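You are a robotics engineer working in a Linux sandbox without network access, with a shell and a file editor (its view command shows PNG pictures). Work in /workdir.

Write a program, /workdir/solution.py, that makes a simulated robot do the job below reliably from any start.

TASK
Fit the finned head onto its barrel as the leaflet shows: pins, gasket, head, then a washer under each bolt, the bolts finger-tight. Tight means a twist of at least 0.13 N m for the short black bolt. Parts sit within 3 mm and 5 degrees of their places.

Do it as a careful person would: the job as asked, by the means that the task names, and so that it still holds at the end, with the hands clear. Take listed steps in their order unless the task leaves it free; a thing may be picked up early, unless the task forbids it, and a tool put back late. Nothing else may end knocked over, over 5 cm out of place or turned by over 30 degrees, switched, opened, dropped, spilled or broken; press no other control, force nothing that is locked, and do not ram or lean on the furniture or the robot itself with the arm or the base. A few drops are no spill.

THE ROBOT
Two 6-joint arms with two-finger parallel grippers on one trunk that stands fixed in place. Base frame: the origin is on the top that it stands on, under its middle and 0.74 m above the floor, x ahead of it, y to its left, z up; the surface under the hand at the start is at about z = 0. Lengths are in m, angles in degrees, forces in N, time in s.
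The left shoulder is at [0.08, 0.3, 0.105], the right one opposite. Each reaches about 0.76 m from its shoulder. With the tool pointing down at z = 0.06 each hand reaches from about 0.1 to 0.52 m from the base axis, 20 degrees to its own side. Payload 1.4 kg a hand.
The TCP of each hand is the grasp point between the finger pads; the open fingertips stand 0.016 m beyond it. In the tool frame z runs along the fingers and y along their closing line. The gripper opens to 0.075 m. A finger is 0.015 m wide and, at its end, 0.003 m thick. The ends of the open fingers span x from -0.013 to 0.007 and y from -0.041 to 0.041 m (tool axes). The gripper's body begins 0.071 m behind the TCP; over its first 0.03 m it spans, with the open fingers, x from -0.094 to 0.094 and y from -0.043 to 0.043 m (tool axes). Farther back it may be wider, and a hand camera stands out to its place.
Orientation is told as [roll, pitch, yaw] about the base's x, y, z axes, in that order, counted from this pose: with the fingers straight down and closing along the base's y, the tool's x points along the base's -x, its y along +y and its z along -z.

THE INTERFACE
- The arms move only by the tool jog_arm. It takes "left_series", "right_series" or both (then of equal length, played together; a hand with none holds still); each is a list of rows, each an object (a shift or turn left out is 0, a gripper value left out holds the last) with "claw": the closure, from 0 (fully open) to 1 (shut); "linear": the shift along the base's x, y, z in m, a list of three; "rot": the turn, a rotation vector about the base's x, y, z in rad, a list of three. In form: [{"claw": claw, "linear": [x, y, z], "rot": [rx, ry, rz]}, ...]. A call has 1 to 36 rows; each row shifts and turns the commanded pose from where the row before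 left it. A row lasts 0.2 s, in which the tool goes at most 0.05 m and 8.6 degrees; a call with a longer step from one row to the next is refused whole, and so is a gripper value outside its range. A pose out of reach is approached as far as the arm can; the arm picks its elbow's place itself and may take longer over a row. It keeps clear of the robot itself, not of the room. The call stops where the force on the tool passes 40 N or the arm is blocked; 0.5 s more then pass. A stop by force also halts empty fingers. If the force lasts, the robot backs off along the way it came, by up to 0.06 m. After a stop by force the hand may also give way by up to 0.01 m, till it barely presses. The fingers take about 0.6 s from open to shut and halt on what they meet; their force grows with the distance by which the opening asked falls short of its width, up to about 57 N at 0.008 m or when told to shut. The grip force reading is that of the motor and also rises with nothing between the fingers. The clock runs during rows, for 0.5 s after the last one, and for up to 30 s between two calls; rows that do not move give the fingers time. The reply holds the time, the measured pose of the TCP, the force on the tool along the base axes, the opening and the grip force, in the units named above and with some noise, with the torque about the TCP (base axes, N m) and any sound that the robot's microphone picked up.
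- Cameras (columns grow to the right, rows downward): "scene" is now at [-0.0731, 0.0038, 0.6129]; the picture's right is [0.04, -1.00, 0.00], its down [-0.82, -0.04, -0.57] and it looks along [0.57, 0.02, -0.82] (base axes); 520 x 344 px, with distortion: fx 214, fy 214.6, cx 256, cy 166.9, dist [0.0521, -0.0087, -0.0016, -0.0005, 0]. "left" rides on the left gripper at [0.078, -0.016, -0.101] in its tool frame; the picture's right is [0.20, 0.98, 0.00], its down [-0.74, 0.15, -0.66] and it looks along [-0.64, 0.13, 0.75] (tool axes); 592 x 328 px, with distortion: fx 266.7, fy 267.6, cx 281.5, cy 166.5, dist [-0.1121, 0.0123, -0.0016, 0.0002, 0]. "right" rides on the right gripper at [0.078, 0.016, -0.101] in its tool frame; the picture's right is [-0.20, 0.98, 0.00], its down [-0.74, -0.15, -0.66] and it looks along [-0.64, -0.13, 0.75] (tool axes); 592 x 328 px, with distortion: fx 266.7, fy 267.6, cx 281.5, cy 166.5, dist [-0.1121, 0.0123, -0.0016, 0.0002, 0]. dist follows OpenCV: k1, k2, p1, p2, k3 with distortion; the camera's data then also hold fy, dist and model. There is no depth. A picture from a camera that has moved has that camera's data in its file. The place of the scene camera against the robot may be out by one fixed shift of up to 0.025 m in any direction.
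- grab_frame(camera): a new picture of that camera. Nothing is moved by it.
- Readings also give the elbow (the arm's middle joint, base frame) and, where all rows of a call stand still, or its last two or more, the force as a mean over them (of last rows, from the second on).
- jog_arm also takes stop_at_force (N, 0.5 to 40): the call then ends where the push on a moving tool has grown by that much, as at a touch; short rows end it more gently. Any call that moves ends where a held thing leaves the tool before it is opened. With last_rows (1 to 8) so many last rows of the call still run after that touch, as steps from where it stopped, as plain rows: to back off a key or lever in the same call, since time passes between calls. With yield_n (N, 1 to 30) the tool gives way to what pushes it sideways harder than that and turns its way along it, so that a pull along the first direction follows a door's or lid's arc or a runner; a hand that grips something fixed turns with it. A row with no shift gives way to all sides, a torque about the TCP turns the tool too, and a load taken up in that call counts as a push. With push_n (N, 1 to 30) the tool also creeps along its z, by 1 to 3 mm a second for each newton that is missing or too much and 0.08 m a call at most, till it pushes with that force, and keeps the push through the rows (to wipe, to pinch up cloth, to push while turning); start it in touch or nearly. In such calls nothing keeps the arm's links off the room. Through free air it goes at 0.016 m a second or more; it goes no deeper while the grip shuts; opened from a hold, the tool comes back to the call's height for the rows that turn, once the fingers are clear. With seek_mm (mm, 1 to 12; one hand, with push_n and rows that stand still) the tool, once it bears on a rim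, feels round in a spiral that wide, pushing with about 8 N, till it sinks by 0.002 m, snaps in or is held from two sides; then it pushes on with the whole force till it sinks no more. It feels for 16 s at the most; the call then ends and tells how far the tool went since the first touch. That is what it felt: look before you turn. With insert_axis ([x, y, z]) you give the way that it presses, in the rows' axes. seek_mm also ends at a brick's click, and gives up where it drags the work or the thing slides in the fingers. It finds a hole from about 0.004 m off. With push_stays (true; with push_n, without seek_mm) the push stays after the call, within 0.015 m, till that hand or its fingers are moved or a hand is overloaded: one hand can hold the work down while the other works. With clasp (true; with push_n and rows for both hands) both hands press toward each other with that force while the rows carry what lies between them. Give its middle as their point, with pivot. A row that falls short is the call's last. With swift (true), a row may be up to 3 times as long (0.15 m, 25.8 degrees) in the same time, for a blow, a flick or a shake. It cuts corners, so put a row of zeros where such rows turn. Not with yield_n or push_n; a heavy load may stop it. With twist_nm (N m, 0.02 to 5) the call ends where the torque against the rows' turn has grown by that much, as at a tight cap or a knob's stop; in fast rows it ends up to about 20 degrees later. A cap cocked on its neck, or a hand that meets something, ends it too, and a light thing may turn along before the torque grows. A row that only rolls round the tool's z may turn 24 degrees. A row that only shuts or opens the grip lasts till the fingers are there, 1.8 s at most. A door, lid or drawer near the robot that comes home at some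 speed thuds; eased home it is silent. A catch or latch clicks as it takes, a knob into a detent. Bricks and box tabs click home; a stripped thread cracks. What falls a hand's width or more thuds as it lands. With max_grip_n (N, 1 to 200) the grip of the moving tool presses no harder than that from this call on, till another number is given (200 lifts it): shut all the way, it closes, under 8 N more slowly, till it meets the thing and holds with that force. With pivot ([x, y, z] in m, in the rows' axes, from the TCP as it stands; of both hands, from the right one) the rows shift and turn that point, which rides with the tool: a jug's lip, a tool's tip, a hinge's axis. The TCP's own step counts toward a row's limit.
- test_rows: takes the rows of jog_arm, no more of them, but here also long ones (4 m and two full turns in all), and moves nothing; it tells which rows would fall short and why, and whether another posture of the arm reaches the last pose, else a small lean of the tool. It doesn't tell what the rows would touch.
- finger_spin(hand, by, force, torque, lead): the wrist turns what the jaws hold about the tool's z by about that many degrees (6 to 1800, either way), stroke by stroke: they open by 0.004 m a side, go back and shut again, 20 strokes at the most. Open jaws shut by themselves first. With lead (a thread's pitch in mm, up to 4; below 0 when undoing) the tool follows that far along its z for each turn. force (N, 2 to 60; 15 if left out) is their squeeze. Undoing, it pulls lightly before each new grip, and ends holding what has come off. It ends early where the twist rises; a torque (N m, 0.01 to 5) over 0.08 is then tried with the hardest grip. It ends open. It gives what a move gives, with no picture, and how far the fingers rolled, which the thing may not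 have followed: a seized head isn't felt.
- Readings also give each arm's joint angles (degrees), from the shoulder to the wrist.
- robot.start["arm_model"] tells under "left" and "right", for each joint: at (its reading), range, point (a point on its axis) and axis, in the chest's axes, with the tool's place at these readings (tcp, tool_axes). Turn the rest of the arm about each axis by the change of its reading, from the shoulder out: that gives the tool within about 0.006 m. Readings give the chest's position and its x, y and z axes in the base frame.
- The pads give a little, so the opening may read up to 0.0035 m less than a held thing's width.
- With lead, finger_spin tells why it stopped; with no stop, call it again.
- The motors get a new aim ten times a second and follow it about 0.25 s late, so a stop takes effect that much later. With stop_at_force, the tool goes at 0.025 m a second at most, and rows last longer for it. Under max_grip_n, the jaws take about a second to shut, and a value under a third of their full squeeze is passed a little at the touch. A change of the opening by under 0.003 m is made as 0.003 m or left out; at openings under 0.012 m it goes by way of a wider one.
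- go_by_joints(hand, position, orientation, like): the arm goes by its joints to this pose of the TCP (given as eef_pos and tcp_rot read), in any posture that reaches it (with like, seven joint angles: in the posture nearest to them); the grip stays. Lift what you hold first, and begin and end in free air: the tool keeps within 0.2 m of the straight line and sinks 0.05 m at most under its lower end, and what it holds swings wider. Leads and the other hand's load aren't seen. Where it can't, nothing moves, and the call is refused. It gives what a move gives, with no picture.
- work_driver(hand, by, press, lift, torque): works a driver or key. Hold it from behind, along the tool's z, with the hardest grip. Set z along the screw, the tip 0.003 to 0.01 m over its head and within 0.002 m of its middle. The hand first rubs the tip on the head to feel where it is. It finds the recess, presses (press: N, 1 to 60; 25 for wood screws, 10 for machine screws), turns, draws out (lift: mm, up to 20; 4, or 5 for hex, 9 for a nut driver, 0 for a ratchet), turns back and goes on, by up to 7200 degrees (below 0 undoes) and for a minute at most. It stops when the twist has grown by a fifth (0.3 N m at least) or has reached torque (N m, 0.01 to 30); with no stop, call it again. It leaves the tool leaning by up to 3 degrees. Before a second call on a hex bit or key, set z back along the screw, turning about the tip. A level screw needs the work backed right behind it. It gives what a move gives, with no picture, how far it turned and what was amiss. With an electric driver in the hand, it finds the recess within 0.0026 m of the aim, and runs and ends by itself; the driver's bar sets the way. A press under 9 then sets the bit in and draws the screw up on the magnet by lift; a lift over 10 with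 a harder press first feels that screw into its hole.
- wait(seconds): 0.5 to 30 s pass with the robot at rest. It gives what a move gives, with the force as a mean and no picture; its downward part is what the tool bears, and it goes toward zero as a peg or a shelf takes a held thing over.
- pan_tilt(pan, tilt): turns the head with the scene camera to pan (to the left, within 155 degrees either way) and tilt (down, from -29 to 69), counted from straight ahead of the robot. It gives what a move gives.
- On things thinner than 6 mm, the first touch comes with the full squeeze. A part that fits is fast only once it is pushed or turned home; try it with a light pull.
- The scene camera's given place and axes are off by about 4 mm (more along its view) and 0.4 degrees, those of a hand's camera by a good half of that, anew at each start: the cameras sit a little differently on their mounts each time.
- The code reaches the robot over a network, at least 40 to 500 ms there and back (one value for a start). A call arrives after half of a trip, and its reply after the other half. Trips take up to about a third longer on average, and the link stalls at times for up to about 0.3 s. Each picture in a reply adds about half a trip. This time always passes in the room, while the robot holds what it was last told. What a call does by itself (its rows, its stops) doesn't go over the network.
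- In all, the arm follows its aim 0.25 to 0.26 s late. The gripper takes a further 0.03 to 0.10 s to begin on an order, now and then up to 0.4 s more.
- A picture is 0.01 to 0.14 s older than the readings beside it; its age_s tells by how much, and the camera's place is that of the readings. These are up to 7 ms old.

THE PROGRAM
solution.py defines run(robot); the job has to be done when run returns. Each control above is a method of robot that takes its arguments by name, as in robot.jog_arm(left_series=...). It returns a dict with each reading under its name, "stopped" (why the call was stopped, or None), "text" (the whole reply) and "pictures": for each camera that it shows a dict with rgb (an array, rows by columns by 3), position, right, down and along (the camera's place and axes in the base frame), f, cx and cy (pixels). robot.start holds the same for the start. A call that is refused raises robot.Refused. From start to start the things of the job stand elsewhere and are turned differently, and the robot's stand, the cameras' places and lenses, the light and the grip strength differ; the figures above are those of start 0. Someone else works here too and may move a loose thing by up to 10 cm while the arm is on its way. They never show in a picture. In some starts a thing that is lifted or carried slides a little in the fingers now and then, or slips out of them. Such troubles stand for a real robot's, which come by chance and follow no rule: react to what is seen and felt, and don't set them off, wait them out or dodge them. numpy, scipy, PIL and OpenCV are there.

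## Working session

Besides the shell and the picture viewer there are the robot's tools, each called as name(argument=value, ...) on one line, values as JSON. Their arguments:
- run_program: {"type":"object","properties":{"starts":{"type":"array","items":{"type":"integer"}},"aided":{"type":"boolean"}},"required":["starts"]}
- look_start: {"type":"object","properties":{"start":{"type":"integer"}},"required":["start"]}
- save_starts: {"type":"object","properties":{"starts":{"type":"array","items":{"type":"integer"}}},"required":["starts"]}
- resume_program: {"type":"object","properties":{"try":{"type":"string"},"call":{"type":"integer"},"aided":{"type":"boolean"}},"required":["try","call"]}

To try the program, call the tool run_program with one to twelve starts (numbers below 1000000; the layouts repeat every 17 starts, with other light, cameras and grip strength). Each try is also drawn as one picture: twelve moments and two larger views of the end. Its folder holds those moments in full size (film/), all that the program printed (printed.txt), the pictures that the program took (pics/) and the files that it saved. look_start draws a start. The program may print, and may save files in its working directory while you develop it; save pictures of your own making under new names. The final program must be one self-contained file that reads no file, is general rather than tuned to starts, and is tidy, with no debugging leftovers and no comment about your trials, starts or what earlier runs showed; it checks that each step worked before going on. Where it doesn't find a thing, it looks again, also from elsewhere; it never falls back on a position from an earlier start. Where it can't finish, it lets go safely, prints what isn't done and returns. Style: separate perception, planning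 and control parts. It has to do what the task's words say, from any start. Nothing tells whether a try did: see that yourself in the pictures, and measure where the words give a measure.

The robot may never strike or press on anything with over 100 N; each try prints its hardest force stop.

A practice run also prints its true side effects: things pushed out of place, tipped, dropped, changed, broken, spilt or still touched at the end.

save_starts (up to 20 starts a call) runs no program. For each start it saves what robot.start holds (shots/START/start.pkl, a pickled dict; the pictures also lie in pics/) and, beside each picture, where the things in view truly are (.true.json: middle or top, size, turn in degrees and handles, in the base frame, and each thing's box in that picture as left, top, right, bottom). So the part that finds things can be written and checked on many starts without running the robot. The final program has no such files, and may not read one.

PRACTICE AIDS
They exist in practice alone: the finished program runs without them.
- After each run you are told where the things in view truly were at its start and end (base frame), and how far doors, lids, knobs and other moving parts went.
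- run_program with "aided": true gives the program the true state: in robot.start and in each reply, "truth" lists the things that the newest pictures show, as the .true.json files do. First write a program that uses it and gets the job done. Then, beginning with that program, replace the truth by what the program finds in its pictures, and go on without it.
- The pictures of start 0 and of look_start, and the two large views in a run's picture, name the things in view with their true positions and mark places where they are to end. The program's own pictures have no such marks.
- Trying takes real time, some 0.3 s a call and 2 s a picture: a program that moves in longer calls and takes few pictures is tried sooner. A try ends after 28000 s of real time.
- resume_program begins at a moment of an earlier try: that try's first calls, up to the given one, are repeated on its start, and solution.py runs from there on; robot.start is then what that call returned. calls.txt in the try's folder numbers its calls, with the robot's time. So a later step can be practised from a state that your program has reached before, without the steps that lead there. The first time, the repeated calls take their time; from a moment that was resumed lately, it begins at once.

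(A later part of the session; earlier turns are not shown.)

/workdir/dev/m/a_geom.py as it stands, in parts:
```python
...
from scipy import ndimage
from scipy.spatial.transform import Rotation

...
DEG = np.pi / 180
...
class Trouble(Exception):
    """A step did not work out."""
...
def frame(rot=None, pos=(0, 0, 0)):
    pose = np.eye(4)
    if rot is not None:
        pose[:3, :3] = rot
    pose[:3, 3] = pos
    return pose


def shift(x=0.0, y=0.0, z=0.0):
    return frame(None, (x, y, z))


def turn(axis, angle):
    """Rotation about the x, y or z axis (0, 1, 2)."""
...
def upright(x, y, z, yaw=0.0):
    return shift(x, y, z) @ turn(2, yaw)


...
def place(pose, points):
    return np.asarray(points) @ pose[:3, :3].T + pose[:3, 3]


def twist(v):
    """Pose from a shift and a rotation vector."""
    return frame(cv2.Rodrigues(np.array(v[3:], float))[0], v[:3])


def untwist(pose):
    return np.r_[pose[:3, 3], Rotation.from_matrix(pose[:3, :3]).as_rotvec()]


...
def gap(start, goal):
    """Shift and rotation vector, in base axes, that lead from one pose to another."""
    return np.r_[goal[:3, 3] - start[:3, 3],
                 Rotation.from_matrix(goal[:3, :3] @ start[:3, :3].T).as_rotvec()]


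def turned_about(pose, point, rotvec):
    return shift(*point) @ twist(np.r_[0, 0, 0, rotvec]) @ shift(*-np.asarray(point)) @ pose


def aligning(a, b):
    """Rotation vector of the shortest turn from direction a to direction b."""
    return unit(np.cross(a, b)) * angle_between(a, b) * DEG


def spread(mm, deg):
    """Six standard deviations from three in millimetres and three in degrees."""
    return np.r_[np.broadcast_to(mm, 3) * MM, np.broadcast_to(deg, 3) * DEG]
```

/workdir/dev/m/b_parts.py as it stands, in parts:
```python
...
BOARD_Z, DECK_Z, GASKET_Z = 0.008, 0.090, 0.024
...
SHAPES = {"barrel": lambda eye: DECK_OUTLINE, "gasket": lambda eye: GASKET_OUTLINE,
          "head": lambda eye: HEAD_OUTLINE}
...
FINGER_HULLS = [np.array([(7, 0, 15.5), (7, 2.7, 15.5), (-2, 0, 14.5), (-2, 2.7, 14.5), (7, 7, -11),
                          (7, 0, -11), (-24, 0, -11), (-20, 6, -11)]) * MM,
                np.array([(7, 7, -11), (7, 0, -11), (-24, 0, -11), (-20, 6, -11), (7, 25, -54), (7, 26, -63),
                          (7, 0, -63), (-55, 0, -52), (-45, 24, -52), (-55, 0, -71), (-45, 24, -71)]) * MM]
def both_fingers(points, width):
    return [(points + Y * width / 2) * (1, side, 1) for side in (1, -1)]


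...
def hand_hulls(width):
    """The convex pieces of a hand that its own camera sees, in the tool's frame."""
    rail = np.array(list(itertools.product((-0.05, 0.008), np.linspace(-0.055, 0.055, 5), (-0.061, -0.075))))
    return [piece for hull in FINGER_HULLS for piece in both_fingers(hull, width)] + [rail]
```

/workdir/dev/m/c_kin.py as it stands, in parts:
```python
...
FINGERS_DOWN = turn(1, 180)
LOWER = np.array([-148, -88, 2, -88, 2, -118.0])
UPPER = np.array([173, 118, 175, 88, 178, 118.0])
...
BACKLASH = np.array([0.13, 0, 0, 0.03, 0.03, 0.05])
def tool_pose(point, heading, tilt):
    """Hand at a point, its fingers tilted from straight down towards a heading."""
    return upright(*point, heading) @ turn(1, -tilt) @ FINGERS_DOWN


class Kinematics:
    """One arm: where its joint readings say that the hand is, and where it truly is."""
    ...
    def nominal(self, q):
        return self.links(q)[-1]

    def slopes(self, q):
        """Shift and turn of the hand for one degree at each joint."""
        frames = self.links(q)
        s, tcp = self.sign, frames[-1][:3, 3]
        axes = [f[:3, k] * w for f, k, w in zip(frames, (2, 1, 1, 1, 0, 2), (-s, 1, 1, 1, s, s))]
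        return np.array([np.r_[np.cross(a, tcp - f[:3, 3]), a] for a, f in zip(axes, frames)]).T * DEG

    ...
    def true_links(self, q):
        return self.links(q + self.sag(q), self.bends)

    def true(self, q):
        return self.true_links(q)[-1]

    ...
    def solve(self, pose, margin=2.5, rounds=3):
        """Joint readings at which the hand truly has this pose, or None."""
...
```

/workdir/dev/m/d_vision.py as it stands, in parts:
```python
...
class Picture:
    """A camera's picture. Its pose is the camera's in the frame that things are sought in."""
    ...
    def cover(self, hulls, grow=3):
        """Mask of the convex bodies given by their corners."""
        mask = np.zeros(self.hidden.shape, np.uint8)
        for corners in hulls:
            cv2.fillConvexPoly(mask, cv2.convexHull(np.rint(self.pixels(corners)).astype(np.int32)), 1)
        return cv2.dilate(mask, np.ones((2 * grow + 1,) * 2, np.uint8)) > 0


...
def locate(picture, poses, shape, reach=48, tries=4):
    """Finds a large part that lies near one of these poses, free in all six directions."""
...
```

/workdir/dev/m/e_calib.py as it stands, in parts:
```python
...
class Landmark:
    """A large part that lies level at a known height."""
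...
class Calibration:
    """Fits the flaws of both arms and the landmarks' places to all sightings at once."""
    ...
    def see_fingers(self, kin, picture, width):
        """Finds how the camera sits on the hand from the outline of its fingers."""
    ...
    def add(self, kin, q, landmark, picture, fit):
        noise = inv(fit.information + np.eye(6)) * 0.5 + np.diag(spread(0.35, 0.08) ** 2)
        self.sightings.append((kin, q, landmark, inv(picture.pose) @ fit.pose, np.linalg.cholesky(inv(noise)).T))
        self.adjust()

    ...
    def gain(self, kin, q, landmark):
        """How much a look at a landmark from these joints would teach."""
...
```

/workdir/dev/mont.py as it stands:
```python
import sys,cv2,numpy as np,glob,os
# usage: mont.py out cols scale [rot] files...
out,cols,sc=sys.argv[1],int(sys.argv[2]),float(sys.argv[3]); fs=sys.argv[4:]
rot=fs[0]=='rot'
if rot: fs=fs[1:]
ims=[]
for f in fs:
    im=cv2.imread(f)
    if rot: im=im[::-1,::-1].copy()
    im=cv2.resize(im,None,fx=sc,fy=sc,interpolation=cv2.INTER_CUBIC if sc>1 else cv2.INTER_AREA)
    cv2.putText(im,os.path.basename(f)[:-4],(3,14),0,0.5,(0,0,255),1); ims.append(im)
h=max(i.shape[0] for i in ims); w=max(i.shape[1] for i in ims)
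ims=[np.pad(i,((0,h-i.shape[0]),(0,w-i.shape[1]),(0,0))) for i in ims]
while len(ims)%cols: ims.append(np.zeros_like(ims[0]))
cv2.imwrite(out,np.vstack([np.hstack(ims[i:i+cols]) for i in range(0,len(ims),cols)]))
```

```bash
cd /workdir/dev/m
cat > f_plan.py <<'E'


# ---------------------------------------------------------------- planning: room to move

def skin(corners, spacing):
    """Points all over the surface of a convex body."""
    points = []
    for a, b, c in corners[ConvexHull(corners).simplices]:
        n = int(np.ceil(max(norm(a - b), norm(b - c), norm(c - a)) / spacing))
        points += [a + (b - a) * i / n + (c - a) * j / n for i in range(n + 1) for j in range(n + 1 - i)]
    points = np.array(points)
    _, first = np.unique(np.rint(points / (0.8 * spacing)), axis=0, return_index=True)
    return np.vstack([corners, points[first]])


def box_corners(xs, ys, zs):
    return np.array(list(itertools.product(xs, ys, zs)), float)


FINGER_SKIN = np.vstack([skin(FINGER_HULLS[0], 0.004), skin(FINGER_HULLS[1], 0.009)])
BODY_SKIN = np.vstack([skin(box_corners((-0.094, 0.008), (-0.043, 0.043), (-0.071, -0.101)), 0.018),
                       skin(box_corners((-0.078, -0.01), (-0.034, 0.034), (-0.101, -0.2)), 0.025),
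                       skin(box_corners((0, 0.075), (-0.025, 0.025), (-0.115, -0.135)), 0.025)])
CAMERA_SKIN = skin(box_corners((-0.022, 0.022), (-0.022, 0.022), (-0.025, 0.002)), 0.012)


class Block:
    """An obstacle: a box with rounded edges."""

    def __init__(self, pose, half, rounding=0.0):
        self.pose, self.half, self.rounding = pose, np.array(half, float), rounding
        self.inverse = inv(pose)

    @classmethod
    def on(cls, base, x, y, low, high, half_x, half_y, rounding=0.0):
        return cls(base @ shift(x, y, (low + high) / 2),
                   np.maximum(np.array([half_x, half_y, (high - low) / 2]) - rounding, 0), rounding)

    @classmethod
    def rod(cls, a, b, radius):
        return cls(twist(np.r_[(a + b) / 2, aligning(Z + 1e-9 * X, b - a)]), (0, 0, norm(b - a) / 2), radius)

    def distance(self, points):
        beyond = np.abs(place(self.inverse, points)) - self.half
        return norm(np.maximum(beyond, 0), axis=-1) + np.minimum(beyond.max(-1), 0) - self.rounding


def least_distance(blocks, points, enough=0.04):
    middle = points.mean(0)
    radius = norm(points - middle, axis=1).max()
    near = [b for b in blocks if b.distance(middle) < radius + enough]
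    return min([enough] + [b.distance(points).min() for b in near])


TABLE = Block.on(np.eye(4), 0.3, 0, -0.2, 0, 1.5, 1.5)
MAST = Block.rod(np.zeros(3), np.array([-0.05, 0, 0.65]), 0.05)


def arm_blocks(kin, q):
    """An arm from its foot to its hand, as obstacles."""
    joints = [f[:3, 3] for f in kin.true_links(q)]
    hand = kin.true(q)
    return [Block.rod(kin.base, kin.base + 0.1 * Z, 0.06), Block.rod(joints[1], joints[2], 0.045),
            Block.rod(joints[2], joints[3], 0.055), Block.rod(joints[3], joints[4], 0.045),
            Block(hand @ shift(0.008, 0, -0.092), (0.105, 0.063, 0.108))]


class Room:
    """Tells how much room an arm has among obstacles, and finds it ways between them."""

    def __init__(self, kin, blocks, width, load=None):
        self.kin, self.blocks, self.load = kin, list(blocks), load
        self.fingers = np.vstack(both_fingers(FINGER_SKIN, width))
        self.body = np.vstack([BODY_SKIN, place(kin.nominal_mount, CAMERA_SKIN)])

    def round_hand(self, pose):
        """Room round the fingers, and round the rest of the hand."""
        return (least_distance(self.blocks, place(pose, self.fingers)),
                least_distance(self.blocks, place(pose, self.body)))

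    def round_arm(self, q):
        frames = self.kin.true_links(q)
        joints = np.array([f[:3, 3] for f in frames])
        limbs = np.vstack([np.linspace(joints[2], joints[3], 7), joints[4:5]])
        own = [Block.rod(self.kin.base, self.kin.base + 0.1 * Z, 0.06), Block.rod(joints[1], joints[2], 0.045)]
        hand = place(frames[-1], np.vstack([self.body, self.fingers[::20]]))
        return min(least_distance(self.blocks, limbs, 0.09) - 0.05, least_distance(own, hand))

    def round_all(self, q):
        pose = self.kin.true(q)
        room = min(*self.round_hand(pose), self.round_arm(q))
        return room if self.load is None else min(room, least_distance(self.blocks, place(pose, self.load)))

    def along(self, way, needed):
        """Least room along a way; gives up as soon as that is under what is needed."""
        least = np.inf
        for a, b in zip(way, way[1:]):
            count = int(np.abs(b - a).max() / 2.5) + 2
            for share in sorted(np.linspace(0, 1, count), key=lambda s: abs(s - 0.5)):
                least = min(least, self.round_all(a + (b - a) * share))
                if least < needed:
                    return least
        return least

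    def route(self, start, goal, wanted=0.025):
        """Joint waypoints from start to goal, lifting the arm where the direct way is tight."""
        needed = min(wanted, self.round_all(start) - 0.002, self.round_all(goal) - 0.002)
        lifts = sorted(itertools.product((0, 6, 14, 25, 40), repeat=2), key=sum)
        for limit in (needed, min(needed, 0.008)):
            for up, down in lifts:
                way = [start, self.lifted(start, up), self.lifted(goal, down), goal]
                if self.along(way, limit) >= limit:
                    return [b for a, b in zip(way, way[1:]) if np.abs(b - a).max() > 0]
        raise Trouble("no free way for the arm")

    @staticmethod
    def lifted(q, angle):
        return np.clip(q - angle * np.array([0, 0.75, 0.25, 0, 0, 0]), np.minimum(LOWER + 3, q), np.maximum(UPPER - 3, q))


def looking_at(kin, point, heading, tilt, lean, distance, aim=-12):
    """Hand pose whose camera has a point before it, so many degrees off its axis away from the fingers."""
    pose = turn(2, heading) @ turn(0, lean) @ tool_pose((0, 0, 0), 0, tilt)
    sight = place(pose @ kin.mount @ turn(0, -aim), Z * distance)
    return shift(*(np.asarray(point) - sight)) @ pose
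E
sed -i 's/^from scipy.spatial.transform import Rotation/from scipy.spatial import ConvexHull\nfrom scipy.spatial.transform import Rotation/' a_geom.py
cat > g_arm.py <<'E'


# ---------------------------------------------------------------- control: one arm

OPEN_WIDTH = 0.075
STICTION = np.array([0.4, 1.05, 1.2, 0.75, 0.65, 0.55])


class Arm:
    """Moves one arm, whose soft joints stick and lag, and takes its camera's pictures."""

    def __init__(self, robot, side):
        self.robot, self.side = robot, side
        self.kin = Kinematics(side)
        self.reading, self.play = None, np.zeros(6)
        self.note(robot.start)
        self.aim = self.reading.copy()
        self.lag = np.array([STICTION, STICTION])
        self.breakaway = self.lag * 1.6

    def note(self, reply):
        """Takes in a reply's readings; the rounded joint angles are sharpened by the hand's pose."""
        def value(name):
            return np.array(reply[f"{self.side}_{name}"], float)

        q = np.delete(value("joint angles"), 2)
        read = frame(Rotation.from_euler("xyz", value("tcp_rot"), degrees=True).as_matrix(), value("eef_pos"))
        weight = 1 / spread(0.05, 0.04)
        rows = np.vstack([self.kin.slopes(q) * weight[:, None], np.eye(6) / 0.04])
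        misses = gap(self.kin.nominal(q), read @ FINGERS_DOWN) * weight
        q = q + np.linalg.lstsq(rows, np.r_[misses, np.zeros(6)], rcond=None)[0]
        if self.reading is not None:
            self.play = np.clip(self.play - (q - self.reading), -BACKLASH, BACKLASH)
        self.reading, self.reply = q, reply
        self.width, self.force, self.torque = float(value("gripper_width")), value("wrist_force"), value("wrist_torque")
        return reply

    @property
    def q(self):
        return self.reading + self.play

    @property
    def pose(self):
        return self.kin.true(self.q)

    def picture(self, data=None):
        picture = Picture(data or self.robot.grab_frame(camera=self.side)["pictures"][self.side])
        picture.pose = self.pose @ self.kin.mount
        picture.hidden = picture.cover([place(self.pose, hull) for hull in hand_hulls(self.width)])
        return picture

    def rows_to(self, start, goal, speed):
        """Rows that carry the joints' aim evenly from start to goal."""
        count = 1
        while True:
            poses = [self.kin.nominal(start + (goal - start) * i / count) for i in range(count + 1)]
            steps = np.array([gap(a, b) for a, b in zip(poses, poses[1:])])
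            excess = max(norm(steps[:, :3], axis=1).max() / 0.045, norm(steps[:, 3:], axis=1).max() / 0.14) / speed
            if excess <= 1:
                return [{"linear": list(s[:3]), "rot": list(s[3:])} for s in steps]
            count = max(count + 1, int(count * excess))

    def run(self, way, speed=1.0, width=None, **options):
        """Leads the joints' aim through waypoints; tells whether the arm was stopped on the way."""
        rows = [row for a, b in zip([self.aim] + way, way) for row in self.rows_to(a, b, speed)]
        if width is not None:
            rows[0]["claw"] = float(np.clip(1 - width / OPEN_WIDTH, 0, 1))
        self.aim = way[-1].copy()
        for first in range(0, len(rows), 36):
            reply = self.note(self.robot.jog_arm(**{f"{self.side}_series": rows[first:first + 36]}, **options))
            if reply["stopped"]:
                self.aim = self.reading.copy()
                return True
        return False

    def lead(self, goal, start):
        """The aim that drags the joints to a goal against their friction."""
        step = goal - start
        return goal + np.where(step > 0, self.lag[0], -self.lag[1]) * np.clip(step * np.sign(step) / 0.3, 0, 1) * 0.85

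    def travel(self, way, speed=0.8, width=None):
        last = self.lead(way[-1], ([self.reading] + way)[-2])
        corners = [q for corner in way[:-1] for q in (corner, corner)]
        if self.run(corners + [last] * 4 + [way[-1]], speed, width):
            raise Trouble("the arm was stopped on its way")

    def nudge(self, step):
        """Kicks the joints on by small angles, and learns how hard each has to be kicked."""
        start, moved = self.reading, step != 0
        side = (step < 0).astype(int)
        kick = np.sign(step) * (self.breakaway[side, range(6)] + np.minimum(2 * np.abs(step), np.abs(step) + 0.6))
        rest = start + step + (self.breakaway[0] - self.breakaway[1]) / 2 * 0.6
        self.run([np.where(moved, start + kick, rest), rest, rest])
        short = np.clip((step - (self.reading - start)) * np.sign(step), -0.35, 0.35)
        self.breakaway[side, range(6)] += np.where(moved, 0.9 * short, 0)

    def settle(self, goal, slack=0.3, rounds=4):
        for _ in range(rounds):
            miss = goal - self.q
            if np.abs(miss).max() < slack:
                break
            self.nudge(np.where(np.abs(miss) > 0.6 * slack, miss, 0))

    def line(self, goal, count=4):
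        """Joint waypoints that lead the hand straight to a pose."""
        start = self.pose
        step = gap(start, goal)
        way = [self.kin.solve(shift(*step[:3] * i / count) @ turned_about(start, start[:3, 3], step[3:] * i / count), 0.5)
               for i in range(1, count + 1)]
        if any(q is None for q in way):
            raise Trouble("a straight move leaves the arm's reach")
        return way

    def slide(self, goal, speed=0.3, **options):
        """Moves the hand straight to a pose; tells whether it was stopped."""
        way = self.line(goal)
        drag = self.lead(way[-1], self.reading) - way[-1]
        return self.run([self.reading + 0.8 * drag] + [q + drag for q in way] + [way[-1] + drag] * 2 + [way[-1]],
                        speed, **options)

    def grip(self, width, force=200):
        self.run([self.aim] * 4, width=width, max_grip_n=force)
        return self.width
E
cat > ../harness.py <<'E'


# ================================================================ dev harness
import sys, pickle, time, traceback
np.set_printoptions(precision=2, suppress=True, linewidth=220)
U6 = spread(1, 1)


class Logged:
    def __init__(s, robot, n0=0):
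        s.__dict__.update(robot=robot, start=robot.start, Refused=robot.Refused, n=n0, log=[('start', {}, robot.start, {})], truth=robot.start.get('truth'), t=0, job=None)

    def __getattr__(s, name):
        if name.startswith('__'): raise AttributeError(name)
        def call(**k):
            s.n += 1
            extra = {'n': s.n}
            if s.job is not None:
                for a in s.job.arms.values(): extra[a.side] = (a.q.copy(), a.kin.flaws.copy(), a.width, a.aim.copy())
            r = getattr(s.robot, name)(**k)
            s.log.append((name, k, r, extra))
            if r.get('truth'): s.truth = r['truth']
            s.t = r.get('time_s', s.t)
            if r.get('stopped'): print('   [stop]', s.n, name, r['stopped'])
            return r
        return call

    def __reduce__(s): return (int, (s.n,))


def tr(job, name): return [o for o in job.robot.truth if name in o['name'] and 'yaw' in o]
def say(job, *a): print('[%d %.0fs]' % (job.robot.n, job.robot.t), *a, flush=True)


class DevPickler(pickle.Pickler):
    def persistent_id(s, o):
        if isinstance(o, type) and globals().get(o.__name__) is o: return o.__name__


class DevUnpickler(pickle.Unpickler):
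    def persistent_load(s, name): return globals()[name]


def checkpoint(job, name):
    a = job.arms['left']; a.note(job.robot.wait(seconds=0.5))
    job.dev_truth = job.robot.truth
    DevPickler(open('ck_%s.pkl' % name, 'wb')).dump(job); say(job, 'CHECKPOINT', name, 'call', job.robot.n)


def dev_run(robot, make, body, resume=None):
    sys.stdout = open('out.txt', 'w'); t0 = time.time()
    if resume:
        job = DevUnpickler(open(resume, 'rb')).load(); lr = Logged(robot, job.robot); job.robot = lr
        lr.truth = lr.truth or job.dev_truth
        for a in job.arms.values(): a.robot = lr
    else:
        lr = Logged(robot); job = make(lr)
    lr.job = job
    try: body(job)
    except Exception: traceback.print_exc(file=sys.stdout)
    say(job, 'end; real %.0f s' % (time.time() - t0))
    pickle.dump(lr.log, open('log.pkl', 'wb'))
E
cat > ../build.sh <<'E'
#!/bin/bash
# usage: build.sh experiment.py [extra modules]
cd /workdir/dev
cat m/a_geom.py m/c_kin.py m/d_vision.py m/b_parts.py m/e_calib.py m/f_plan.py m/g_arm.py harness.py xlib.py "$@" > ../solution.py
python3 -c "import ast;ast.parse(open('/workdir/solution.py').read())"
E
chmod +x ../build.sh
cat > ../xlib.py <<'E'


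class XJob:
    def __init__(s, robot):
        s.robot = robot; s.arms = {k: Arm(robot, k) for k in ('left', 'right')}
        s.cal = Calibration([a.kin for a in s.arms.values()]); s.marks = {}
        b, g, h = tr(s, 'barrel')[0], tr(s, 'head gasket')[0], tr(s, 'cylinder head')[0]
        for n, p in (('barrel', upright(*b['centre'][:2], DECK_Z, b['yaw'])), ('gasket', upright(*g['centre'][:2], GASKET_Z, g['yaw']) @ shift(0, 0.011, 0)),
                     ('head', upright(*h['centre'][:2], BOARD_Z, h['yaw']))):
            s.marks[n] = Landmark(n, p); s.marks[n].leeway = np.array([.0005, .0005, .0003, .008])
        s.things = {}
        s.remember()

    def remember(s):
        for n in set(o['name'] for o in s.robot.truth):
            L = [o for o in s.robot.truth if o['name'] == n and 'yaw' in o]
            if len(L) >= len(s.things.get(n, [])): s.things[n] = L

    def blocks(s, arm, skip=()):
        other = [a for a in s.arms.values() if a is not arm][0]
        B = [TABLE, MAST] + arm_blocks(other.kin, other.q)
        b = s.marks['barrel'].pose
        B += [Block.on(b, 0, 0, -0.09, 0, 0.06, 0.056), Block.on(b, 0, 0, -0.09, -0.075, 0.085, 0.072)]
        if 'gasket' not in skip: B.append(Block.on(s.marks['gasket'].pose, 0, -0.011, -0.016, 0, 0.056, 0.063))
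        if 'head' not in skip: B += [Block.on(s.marks['head'].pose, 0, 0, 0, 0.045, 0.056, 0.052), Block.on(s.marks['head'].pose, 0, 0, 0, 0.055, 0.013, 0.013)]
        for n, L in s.things.items():
            for o in L:
                if any(o is k for k in skip) or n in skip: continue
                P = upright(*o['centre'][:2], 0, o['yaw'])
                if n == 'leaflet': B.append(Block(P @ shift(0, 0, 0.133) @ turn(0, -25), (0.21, 0.05, 0.14)))
                elif 'board' in n:
                    B.append(Block.on(P, 0, 0, 0, 0.008, o['size'][0] / 2, o['size'][1] / 2))
                    if 'bolt' in n: B.append(Block.on(P, 0, 0.075, 0, 0.038, 0.095, 0.016))
                elif n in ('locating pin', 'short black bolt', 'thick washer'):
                    r = 0.03 if o['tilt'] > 30 else o['size'][0] / 2
                    B.append(Block.on(P, 0, 0, 0, o['centre'][2] + (0.012 if o['tilt'] > 30 else o['size'][2] / 2), r, r))
        return B

    def room(s, arm, skip=(), width=None, load=None):
        return Room(arm.kin, s.blocks(arm, skip), arm.width if width is None else width, load)

    def go(s, arm, q, skip=(), load=None, **k):
        arm.travel(s.room(arm, skip, load=load).route(arm.reading, q), **k)

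    def sight(s, arm, name, pic=None, add=True):
        pic = pic or arm.picture(); m = s.marks[name]
        fit = locate(pic, [m.pose], SHAPES[name])
        say(s, arm.side, name, 'score %.2f shown %.2f' % (fit.score, fit.shown), untwist(inv(m.pose) @ fit.pose) / U6)
        if fit.score > 0.6 and add: s.cal.add(arm.kin, arm.q, m, pic, fit); pic.pose = arm.pose @ arm.kin.mount
        return fit, pic

    def calibrate(s, arm, name, count, room_needed):
        m = s.marks[name]; rng = np.random.default_rng(1); kin = arm.kin
        point = place(m.pose, (0, 0, 0.03 if name == 'head' else 0)); az = np.arctan2(*(point - kin.base)[1::-1]) / DEG
        for k in range(count):
            room = s.room(arm); C = []
            for _ in range(250):
                P = looking_at(kin, point, az + rng.uniform(-80, 80), rng.uniform(-10, 35), rng.uniform(-25, 25), rng.uniform(0.16, 0.25), rng.uniform(-15, 0))
                q = kin.solve(P, 4)
                if q is None or (P @ kin.mount)[2, 2] > -0.5: continue
                C.append((s.cal.gain(kin, q, m) - 0.004 * np.abs(q - arm.q).max() - (0.03 * norm(q[4:] - (90, 0)) if k == 0 else 0), q))
            q = next(q for g, q in sorted(C, key=lambda c: -c[0]) if room.round_all(q) > room_needed - 1e-6)
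            s.go(arm, q); s.sight(arm, name)

    def park(s, arm):
        s.go(arm, np.array([-25, -5, 75, 80, 90, 0.]))
E
cat > ../x1.py <<'E'


def body(j):
    L, R = j.arms['left'], j.arms['right']
    for a in (L, R): say(j, j.cal.see_fingers(a.kin, a.picture(j.robot.start['pictures'][a.side]), a.width), a.kin.flaws[-6:] / U6)
    for a in (L, R): j.park(a)
    for a in (L, R):
        for w in (0.05, 0.025, 0.01, 0.0, 0.075):
            a.grip(w); a.picture(); say(j, a.side, w, a.width)
    for a, other in ((R, 'head'), (L, 'gasket')):
        j.calibrate(a, 'barrel', 2, 0.04); j.calibrate(a, 'barrel', 3, 0.02); j.calibrate(a, other, 3, 0.02); j.remember()
        j.park(a)
    checkpoint(j, 'cal')


def run(robot): dev_run(robot, XJob, body)
E
cd ..; ./build.sh x1.py; cat > fake.py <<'E'
import pickle,sys,numpy as np,time
exec(open('/workdir/solution.py').read())
import json
class Fake:
    class Refused(Exception): pass
    def __init__(s,n):
        s.start=pickle.load(open(f'/workdir/shots/{n}/start.pkl','rb')); d=json.load(open(f'/workdir/shots/{n}/pics/000_scene.true.json')); s.start['truth']=d if isinstance(d,list) else d['things']
if __name__=='__main__':
    j=XJob(Logged(Fake(6)))
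    for a in j.arms.values():
        r=j.room(a); t=time.time(); print(r.round_all(a.q),len(r.fingers),len(r.body),time.time()-t); q=np.array([-25,-5,75,80,90,0.]); print(a.kin.true(q), r.route(a.q,q),time.time()-t)
        print(a.kin.nominal(a.q)[:3,3],a.kin.solve(a.pose)-a.q)
E
python3 fake.py
```

```text
0.039999999999999994 668 408 0.001842498779296875
[[-0.8  -0.42  0.43  0.32]
 [-0.37  0.91  0.19  0.42]
 [-0.47 -0.01 -0.88  0.27]
 [ 0.    0.    0.    1.  ]] [array([-25.,  -5.,  75.,  80.,  90.,   0.])] 0.03537797927856445
[0.4  0.29 0.12] [ 0.  0. -0.  0. -0.  0.]
0.039999999999999994 668 408 0.0017883777618408203
[[-0.8   0.42  0.43  0.32]
 [ 0.38  0.91 -0.19 -0.42]
 [-0.47  0.01 -0.88  0.27]
 [ 0.    0.    0.    1.  ]] [array([-25.,  -5.,  75.,  80.,  90.,   0.])] 0.03341341018676758
[ 0.4  -0.29  0.12] [-0.  0. -0.  0.  0.  0.]
```

run_program(starts=[6,2], aided=true)

```text
start 6: the program ran to its end; ended at 118 s after 57 calls; force stops 0; side effects: none; picture: runs/009_start6/film.png
truly, at the start (base frame, m): finned cylinder barrel middle [0.358, 0.019, 0.045], turned -90.0 degrees; locating pin middle [0.31, 0.172, 0.02], turned 119.0 degrees; locating pin middle [0.378, 0.196, 0.02], turned 69.0 degrees; copper head gasket middle [0.367, 0.279, 0.023], turned -81.0 degrees; finned cylinder head middle [0.277, -0.178, 0.036], turned 123.0 degrees; thick washer middle [0.313, -0.297, 0.018], turned -90.0 degrees; thick washer middle [0.313, -0.347, 0.018], turned -90.0 degrees; thick washer middle [0.373, -0.297, 0.018], turned -90.0 degrees; thick washer middle [0.373, -0.347, 0.018], turned -90.0 degrees; short black bolt middle [0.443, -0.166, 0.037], turned -90.0 degrees; short black bolt middle [0.443, -0.216, 0.037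], turned -90.0 degrees; short black bolt middle [0.431, -0.366, 0.016], turned -52.0 degrees; short black bolt middle [0.419, -0.3, 0.016], turned 3.0 degrees; gasket board middle [0.371, 0.244, 0.011], turned -81.0 degrees; bolt board middle [0.368, -0.241, 0.019], turned -90.0 degrees; leaflet middle [0.625, -0.025, 0.133], turned -91.0 degrees
truly, at the end (base frame, m): finned cylinder barrel middle [0.358, 0.019, 0.045], turned -90.0 degrees; locating pin middle [0.31, 0.172, 0.02], turned 119.0 degrees; locating pin middle [0.378, 0.196, 0.02], turned 69.0 degrees; copper head gasket middle [0.367, 0.279, 0.023], turned -81.0 degrees; finned cylinder head middle [0.277, -0.178, 0.036], turned 123.0 degrees; thick washer middle [0.313, -0.297, 0.018], turned -90.0 degrees; thick washer middle [0.313, -0.347, 0.018], turned -90.0 degrees; thick washer middle [0.373, -0.297, 0.018], turned -90.0 degrees; thick washer middle [0.373, -0.347, 0.018], turned -90.0 degrees; short black bolt middle [0.443, -0.166, 0.037], turned -90.0 degrees; short black bolt middle [0.443, -0.216, 0.037], turned -90.0 degrees; short black bolt middle [0.431, -0.366, 0.016], turned -52.0 degrees; short black bolt middle [0.419, -0.3, 0.016], turned 3.0 degrees; gasket board middle [0.371, 0.244, 0.011], turned -81.0 degrees; bolt board middle [0.368, -0.241, 0.019], turned -90.0 degrees; white wiping cloth middle [0.304, -0.673, 0.018], its own corners [[0.345, -0.757, 0.001], [0.268, -0.72, 0.001], [0.257, -0.673, 0.001], [0.34, -0.543, 0.001]], 30% lying open

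start 2: the program ran to its end; ended at 102 s after 57 calls; force stops 0; side effects: none; picture: runs/009_start2/film.png
truly, at the start (base frame, m): finned cylinder barrel middle [0.347, 0.069, 0.045], turned -68.0 degrees; locating pin middle [0.412, 0.352, 0.02], turned -3.0 degrees; locating pin middle [0.342, 0.435, 0.012], turned -156.0 degrees; copper head gasket middle [0.319, 0.339, 0.023], turned -90.0 degrees; finned cylinder head middle [0.258, -0.133, 0.036], turned 36.0 degrees; thick washer middle [0.263, -0.247, 0.018], turned -90.0 degrees; thick washer middle [0.263, -0.297, 0.018], turned -90.0 degrees; thick washer middle [0.323, -0.247, 0.018], turned -90.0 degrees; thick washer middle [0.323, -0.297, 0.018], turned -90.0 degrees; short black bolt middle [0.363, -0.205, 0.016], turned 120.0 degrees; short black bolt middle [0.355, -0.115, 0.016], turned -179.0 degrees; short black bolt middle [0.392, -0.354, 0.008], turned -113.0 degrees; short black bolt middle [0.37, -0.269, 0.016], turned 36.0 degrees; gasket board middle [0.318, 0.304, 0.011], turned -90.0 degrees; bolt board middle [0.318, -0.191, 0.019], turned -90.0 degrees; leaflet middle [0.58, -0.022, 0.133], turned -90.0 degrees
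truly, at the end (base frame, m): finned cylinder barrel middle [0.347, 0.069, 0.045], turned -68.0 degrees; locating pin middle [0.412, 0.352, 0.02], turned -3.0 degrees; locating pin middle [0.342, 0.435, 0.012], turned -156.0 degrees; copper head gasket middle [0.319, 0.339, 0.023], turned -90.0 degrees; finned cylinder head middle [0.258, -0.133, 0.036], turned 36.0 degrees; thick washer middle [0.263, -0.247, 0.018], turned -90.0 degrees; thick washer middle [0.263, -0.297, 0.018], turned -90.0 degrees; thick washer middle [0.323, -0.247, 0.018], turned -90.0 degrees; thick washer middle [0.323, -0.297, 0.018], turned -90.0 degrees; short black bolt middle [0.363, -0.205, 0.016], turned 120.0 degrees; short black bolt middle [0.355, -0.115, 0.016], turned -179.0 degrees; short black bolt middle [0.392, -0.354, 0.008], turned -113.0 degrees; short black bolt middle [0.37, -0.269, 0.016], turned 36.0 degrees; gasket board middle [0.318, 0.304, 0.011], turned -90.0 degrees; white wiping cloth middle [0.254, -0.623, 0.018], its own corners [[0.295, -0.707, 0.001], [0.218, -0.67, 0.001], [0.207, -0.623, 0.001], [0.29, -0.493, 0.001]], 30% lying open; bolt board middle [0.318, -0.191, 0.019], turned -90.0 degrees
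```

```bash
cd /workdir; cat runs/009_start6/out.txt; tail -25 runs/009_start2/out.txt; tail -3 runs/009_start6/calls.txt; ls runs/009_start6; python3 dev/mont.py v/a.png 4 0.8 rot $(ls runs/009_start6/pics/0[1-9]*png runs/009_start6/pics/00[1-9]*png | sort | grep -v scene | sed -n '1,4p;11,26p')
```

```text
[0 0s] True [0.2  0.64 2.04 0.01 0.02 0.06]
[0 0s] True [ 2.94  0.25  1.79 -0.01  0.   -0.01]
[4 8s] left 0.05 0.05
[6 10s] left 0.025 0.025
[8 12s] left 0.01 0.0101
[10 14s] left 0.0 0.0
[12 17s] left 0.075 0.0751
[14 19s] right 0.05 0.05
[16 21s] right 0.025 0.025
[18 24s] right 0.01 0.0101
[20 26s] right 0.0 0.0
[22 28s] right 0.075 0.0749
[24 33s] right barrel score 0.86 shown 0.96 [-1.77  2.88 -0.03  1.69  0.15  2.05]
[26 38s] right barrel score 0.88 shown 0.97 [-1.15  0.94  1.69  0.25 -0.49  0.04]
[28 44s] right barrel score 0.82 shown 0.99 [-1.26 -1.45 -0.87 -0.27  0.28  0.42]
[30 48s] right barrel score 0.72 shown 0.91 [-0.33 -0.42  0.1  -0.11 -0.13  0.13]
[32 52s] right barrel score 0.88 shown 0.91 [-0.06  0.11  0.19 -0.45 -0.41 -0.24]
[34 57s] right head score 0.84 shown 0.96 [ 1.56  0.97  0.96 -0.07 -0.09  0.03]
[36 61s] right head score 0.61 shown 1.00 [-0.08 -1.02  0.3   0.3  -0.06  0.09]
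[38 66s] right head score 0.70 shown 1.00 [-0.08 -0.23  0.11 -0.12  0.24  0.27]
[41 75s] left barrel score 0.91 shown 0.94 [ 4.87 -2.83  0.93  0.46 -2.05  0.58]
[43 79s] left barrel score 0.95 shown 1.00 [ 0.92 -1.36  0.11 -0.08 -0.15 -0.32]
[45 83s] left barrel score 0.89 shown 0.96 [ 1.09 -2.45 -1.37 -0.08 -0.15 -0.41]
[47 88s] left barrel score 0.89 shown 0.96 [ 0.09  0.47 -0.09  0.23 -0.13  0.01]
[49 92s] left barrel score 0.87 shown 0.92 [-1.12 -0.05 -0.13 -0.78  0.71 -0.51]
[51 99s] left gasket score 0.92 shown 1.00 [-3.16 -0.43  0.9   0.01  0.15 -0.44]
[53 104s] left gasket score 0.75 shown 0.91 [ 0.33 -0.63 -0.52 -0.33  0.18 -0.09]
[55 112s] left gasket score 0.80 shown 0.91 [-1.19 -0.35  0.2  -0.11 -0.03  0.32]
[57 118s] CHECKPOINT cal call 57
[57 118s] end; real 100 s
[10 13s] left 0.0 0.0
[12 16s] left 0.075 0.0748
[14 17s] right 0.05 0.05
[16 19s] right 0.025 0.0252
[18 21s] right 0.01 0.0099
[20 23s] right 0.0 0.0
[22 25s] right 0.075 0.0748
[24 31s] right barrel score 0.87 shown 0.92 [13.37 -1.89 -9.02 -2.44 -2.21 -0.23]
[26 35s] right barrel score 0.81 shown 1.00 [ 1.18 -0.09  0.64  0.51 -0.84 -0.02]
[28 41s] right barrel score 0.85 shown 0.95 [-1.38 -1.39 -1.05 -0.66  0.19  0.51]
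[30 44s] right barrel score 0.91 shown 0.98 [-0.01 -2.43 -0.71 -0.56 -0.76  0.05]
[32 47s] right barrel score 0.79 shown 0.87 [-0.28  0.03  0.24  0.1  -0.3  -0.18]
[34 51s] right head score 0.81 shown 0.96 [ 2.36 -1.04  1.26  0.42 -0.3   0.56]
[36 55s] right head score 0.77 shown 1.00 [ 0.47 -1.29  1.47 -0.38 -0.23  0.2 ]
[38 60s] right head score 0.77 shown 1.00 [ 0.01 -0.32 -0.03 -0.04  0.03  0.26]
[41 69s] left barrel score 0.93 shown 0.94 [-4.23 -2.94 -3.42 -2.39 -0.21  0.21]
[43 72s] left barrel score 0.90 shown 0.92 [ 1.73 -1.81  0.66 -0.25 -0.27 -0.07]
[45 76s] left barrel score 0.91 shown 0.97 [ 0.38 -0.98 -0.94  0.06 -0.13 -0.24]
[47 81s] left barrel score 0.92 shown 0.91 [ 0.61 -0.83  0.31 -0.01  0.16 -0.28]
[49 84s] left barrel score 0.89 shown 0.98 [ 0.32 -0.6   0.22 -0.02  0.13 -0.05]
[51 88s] left gasket score 0.97 shown 0.93 [-2.71 -0.3   0.52  0.01 -0.15 -0.14]
[53 93s] left gasket score 0.91 shown 0.98 [-2.09  0.25 -0.55 -0.39  0.11  0.38]
[55 96s] left gasket score 0.80 shown 0.91 [ 0.09 -0.72  0.35 -0.31  0.15 -0.04]
[57 102s] CHECKPOINT cal call 57
[57 102s] end; real 87 s
55 112.0 s grab_frame
56 117.0 s jog_arm
57 118.3 s wait
calls.txt
ck_cal.pkl
film
film.png
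log.pkl
out.txt
pics
printed.txt
solution.py
```

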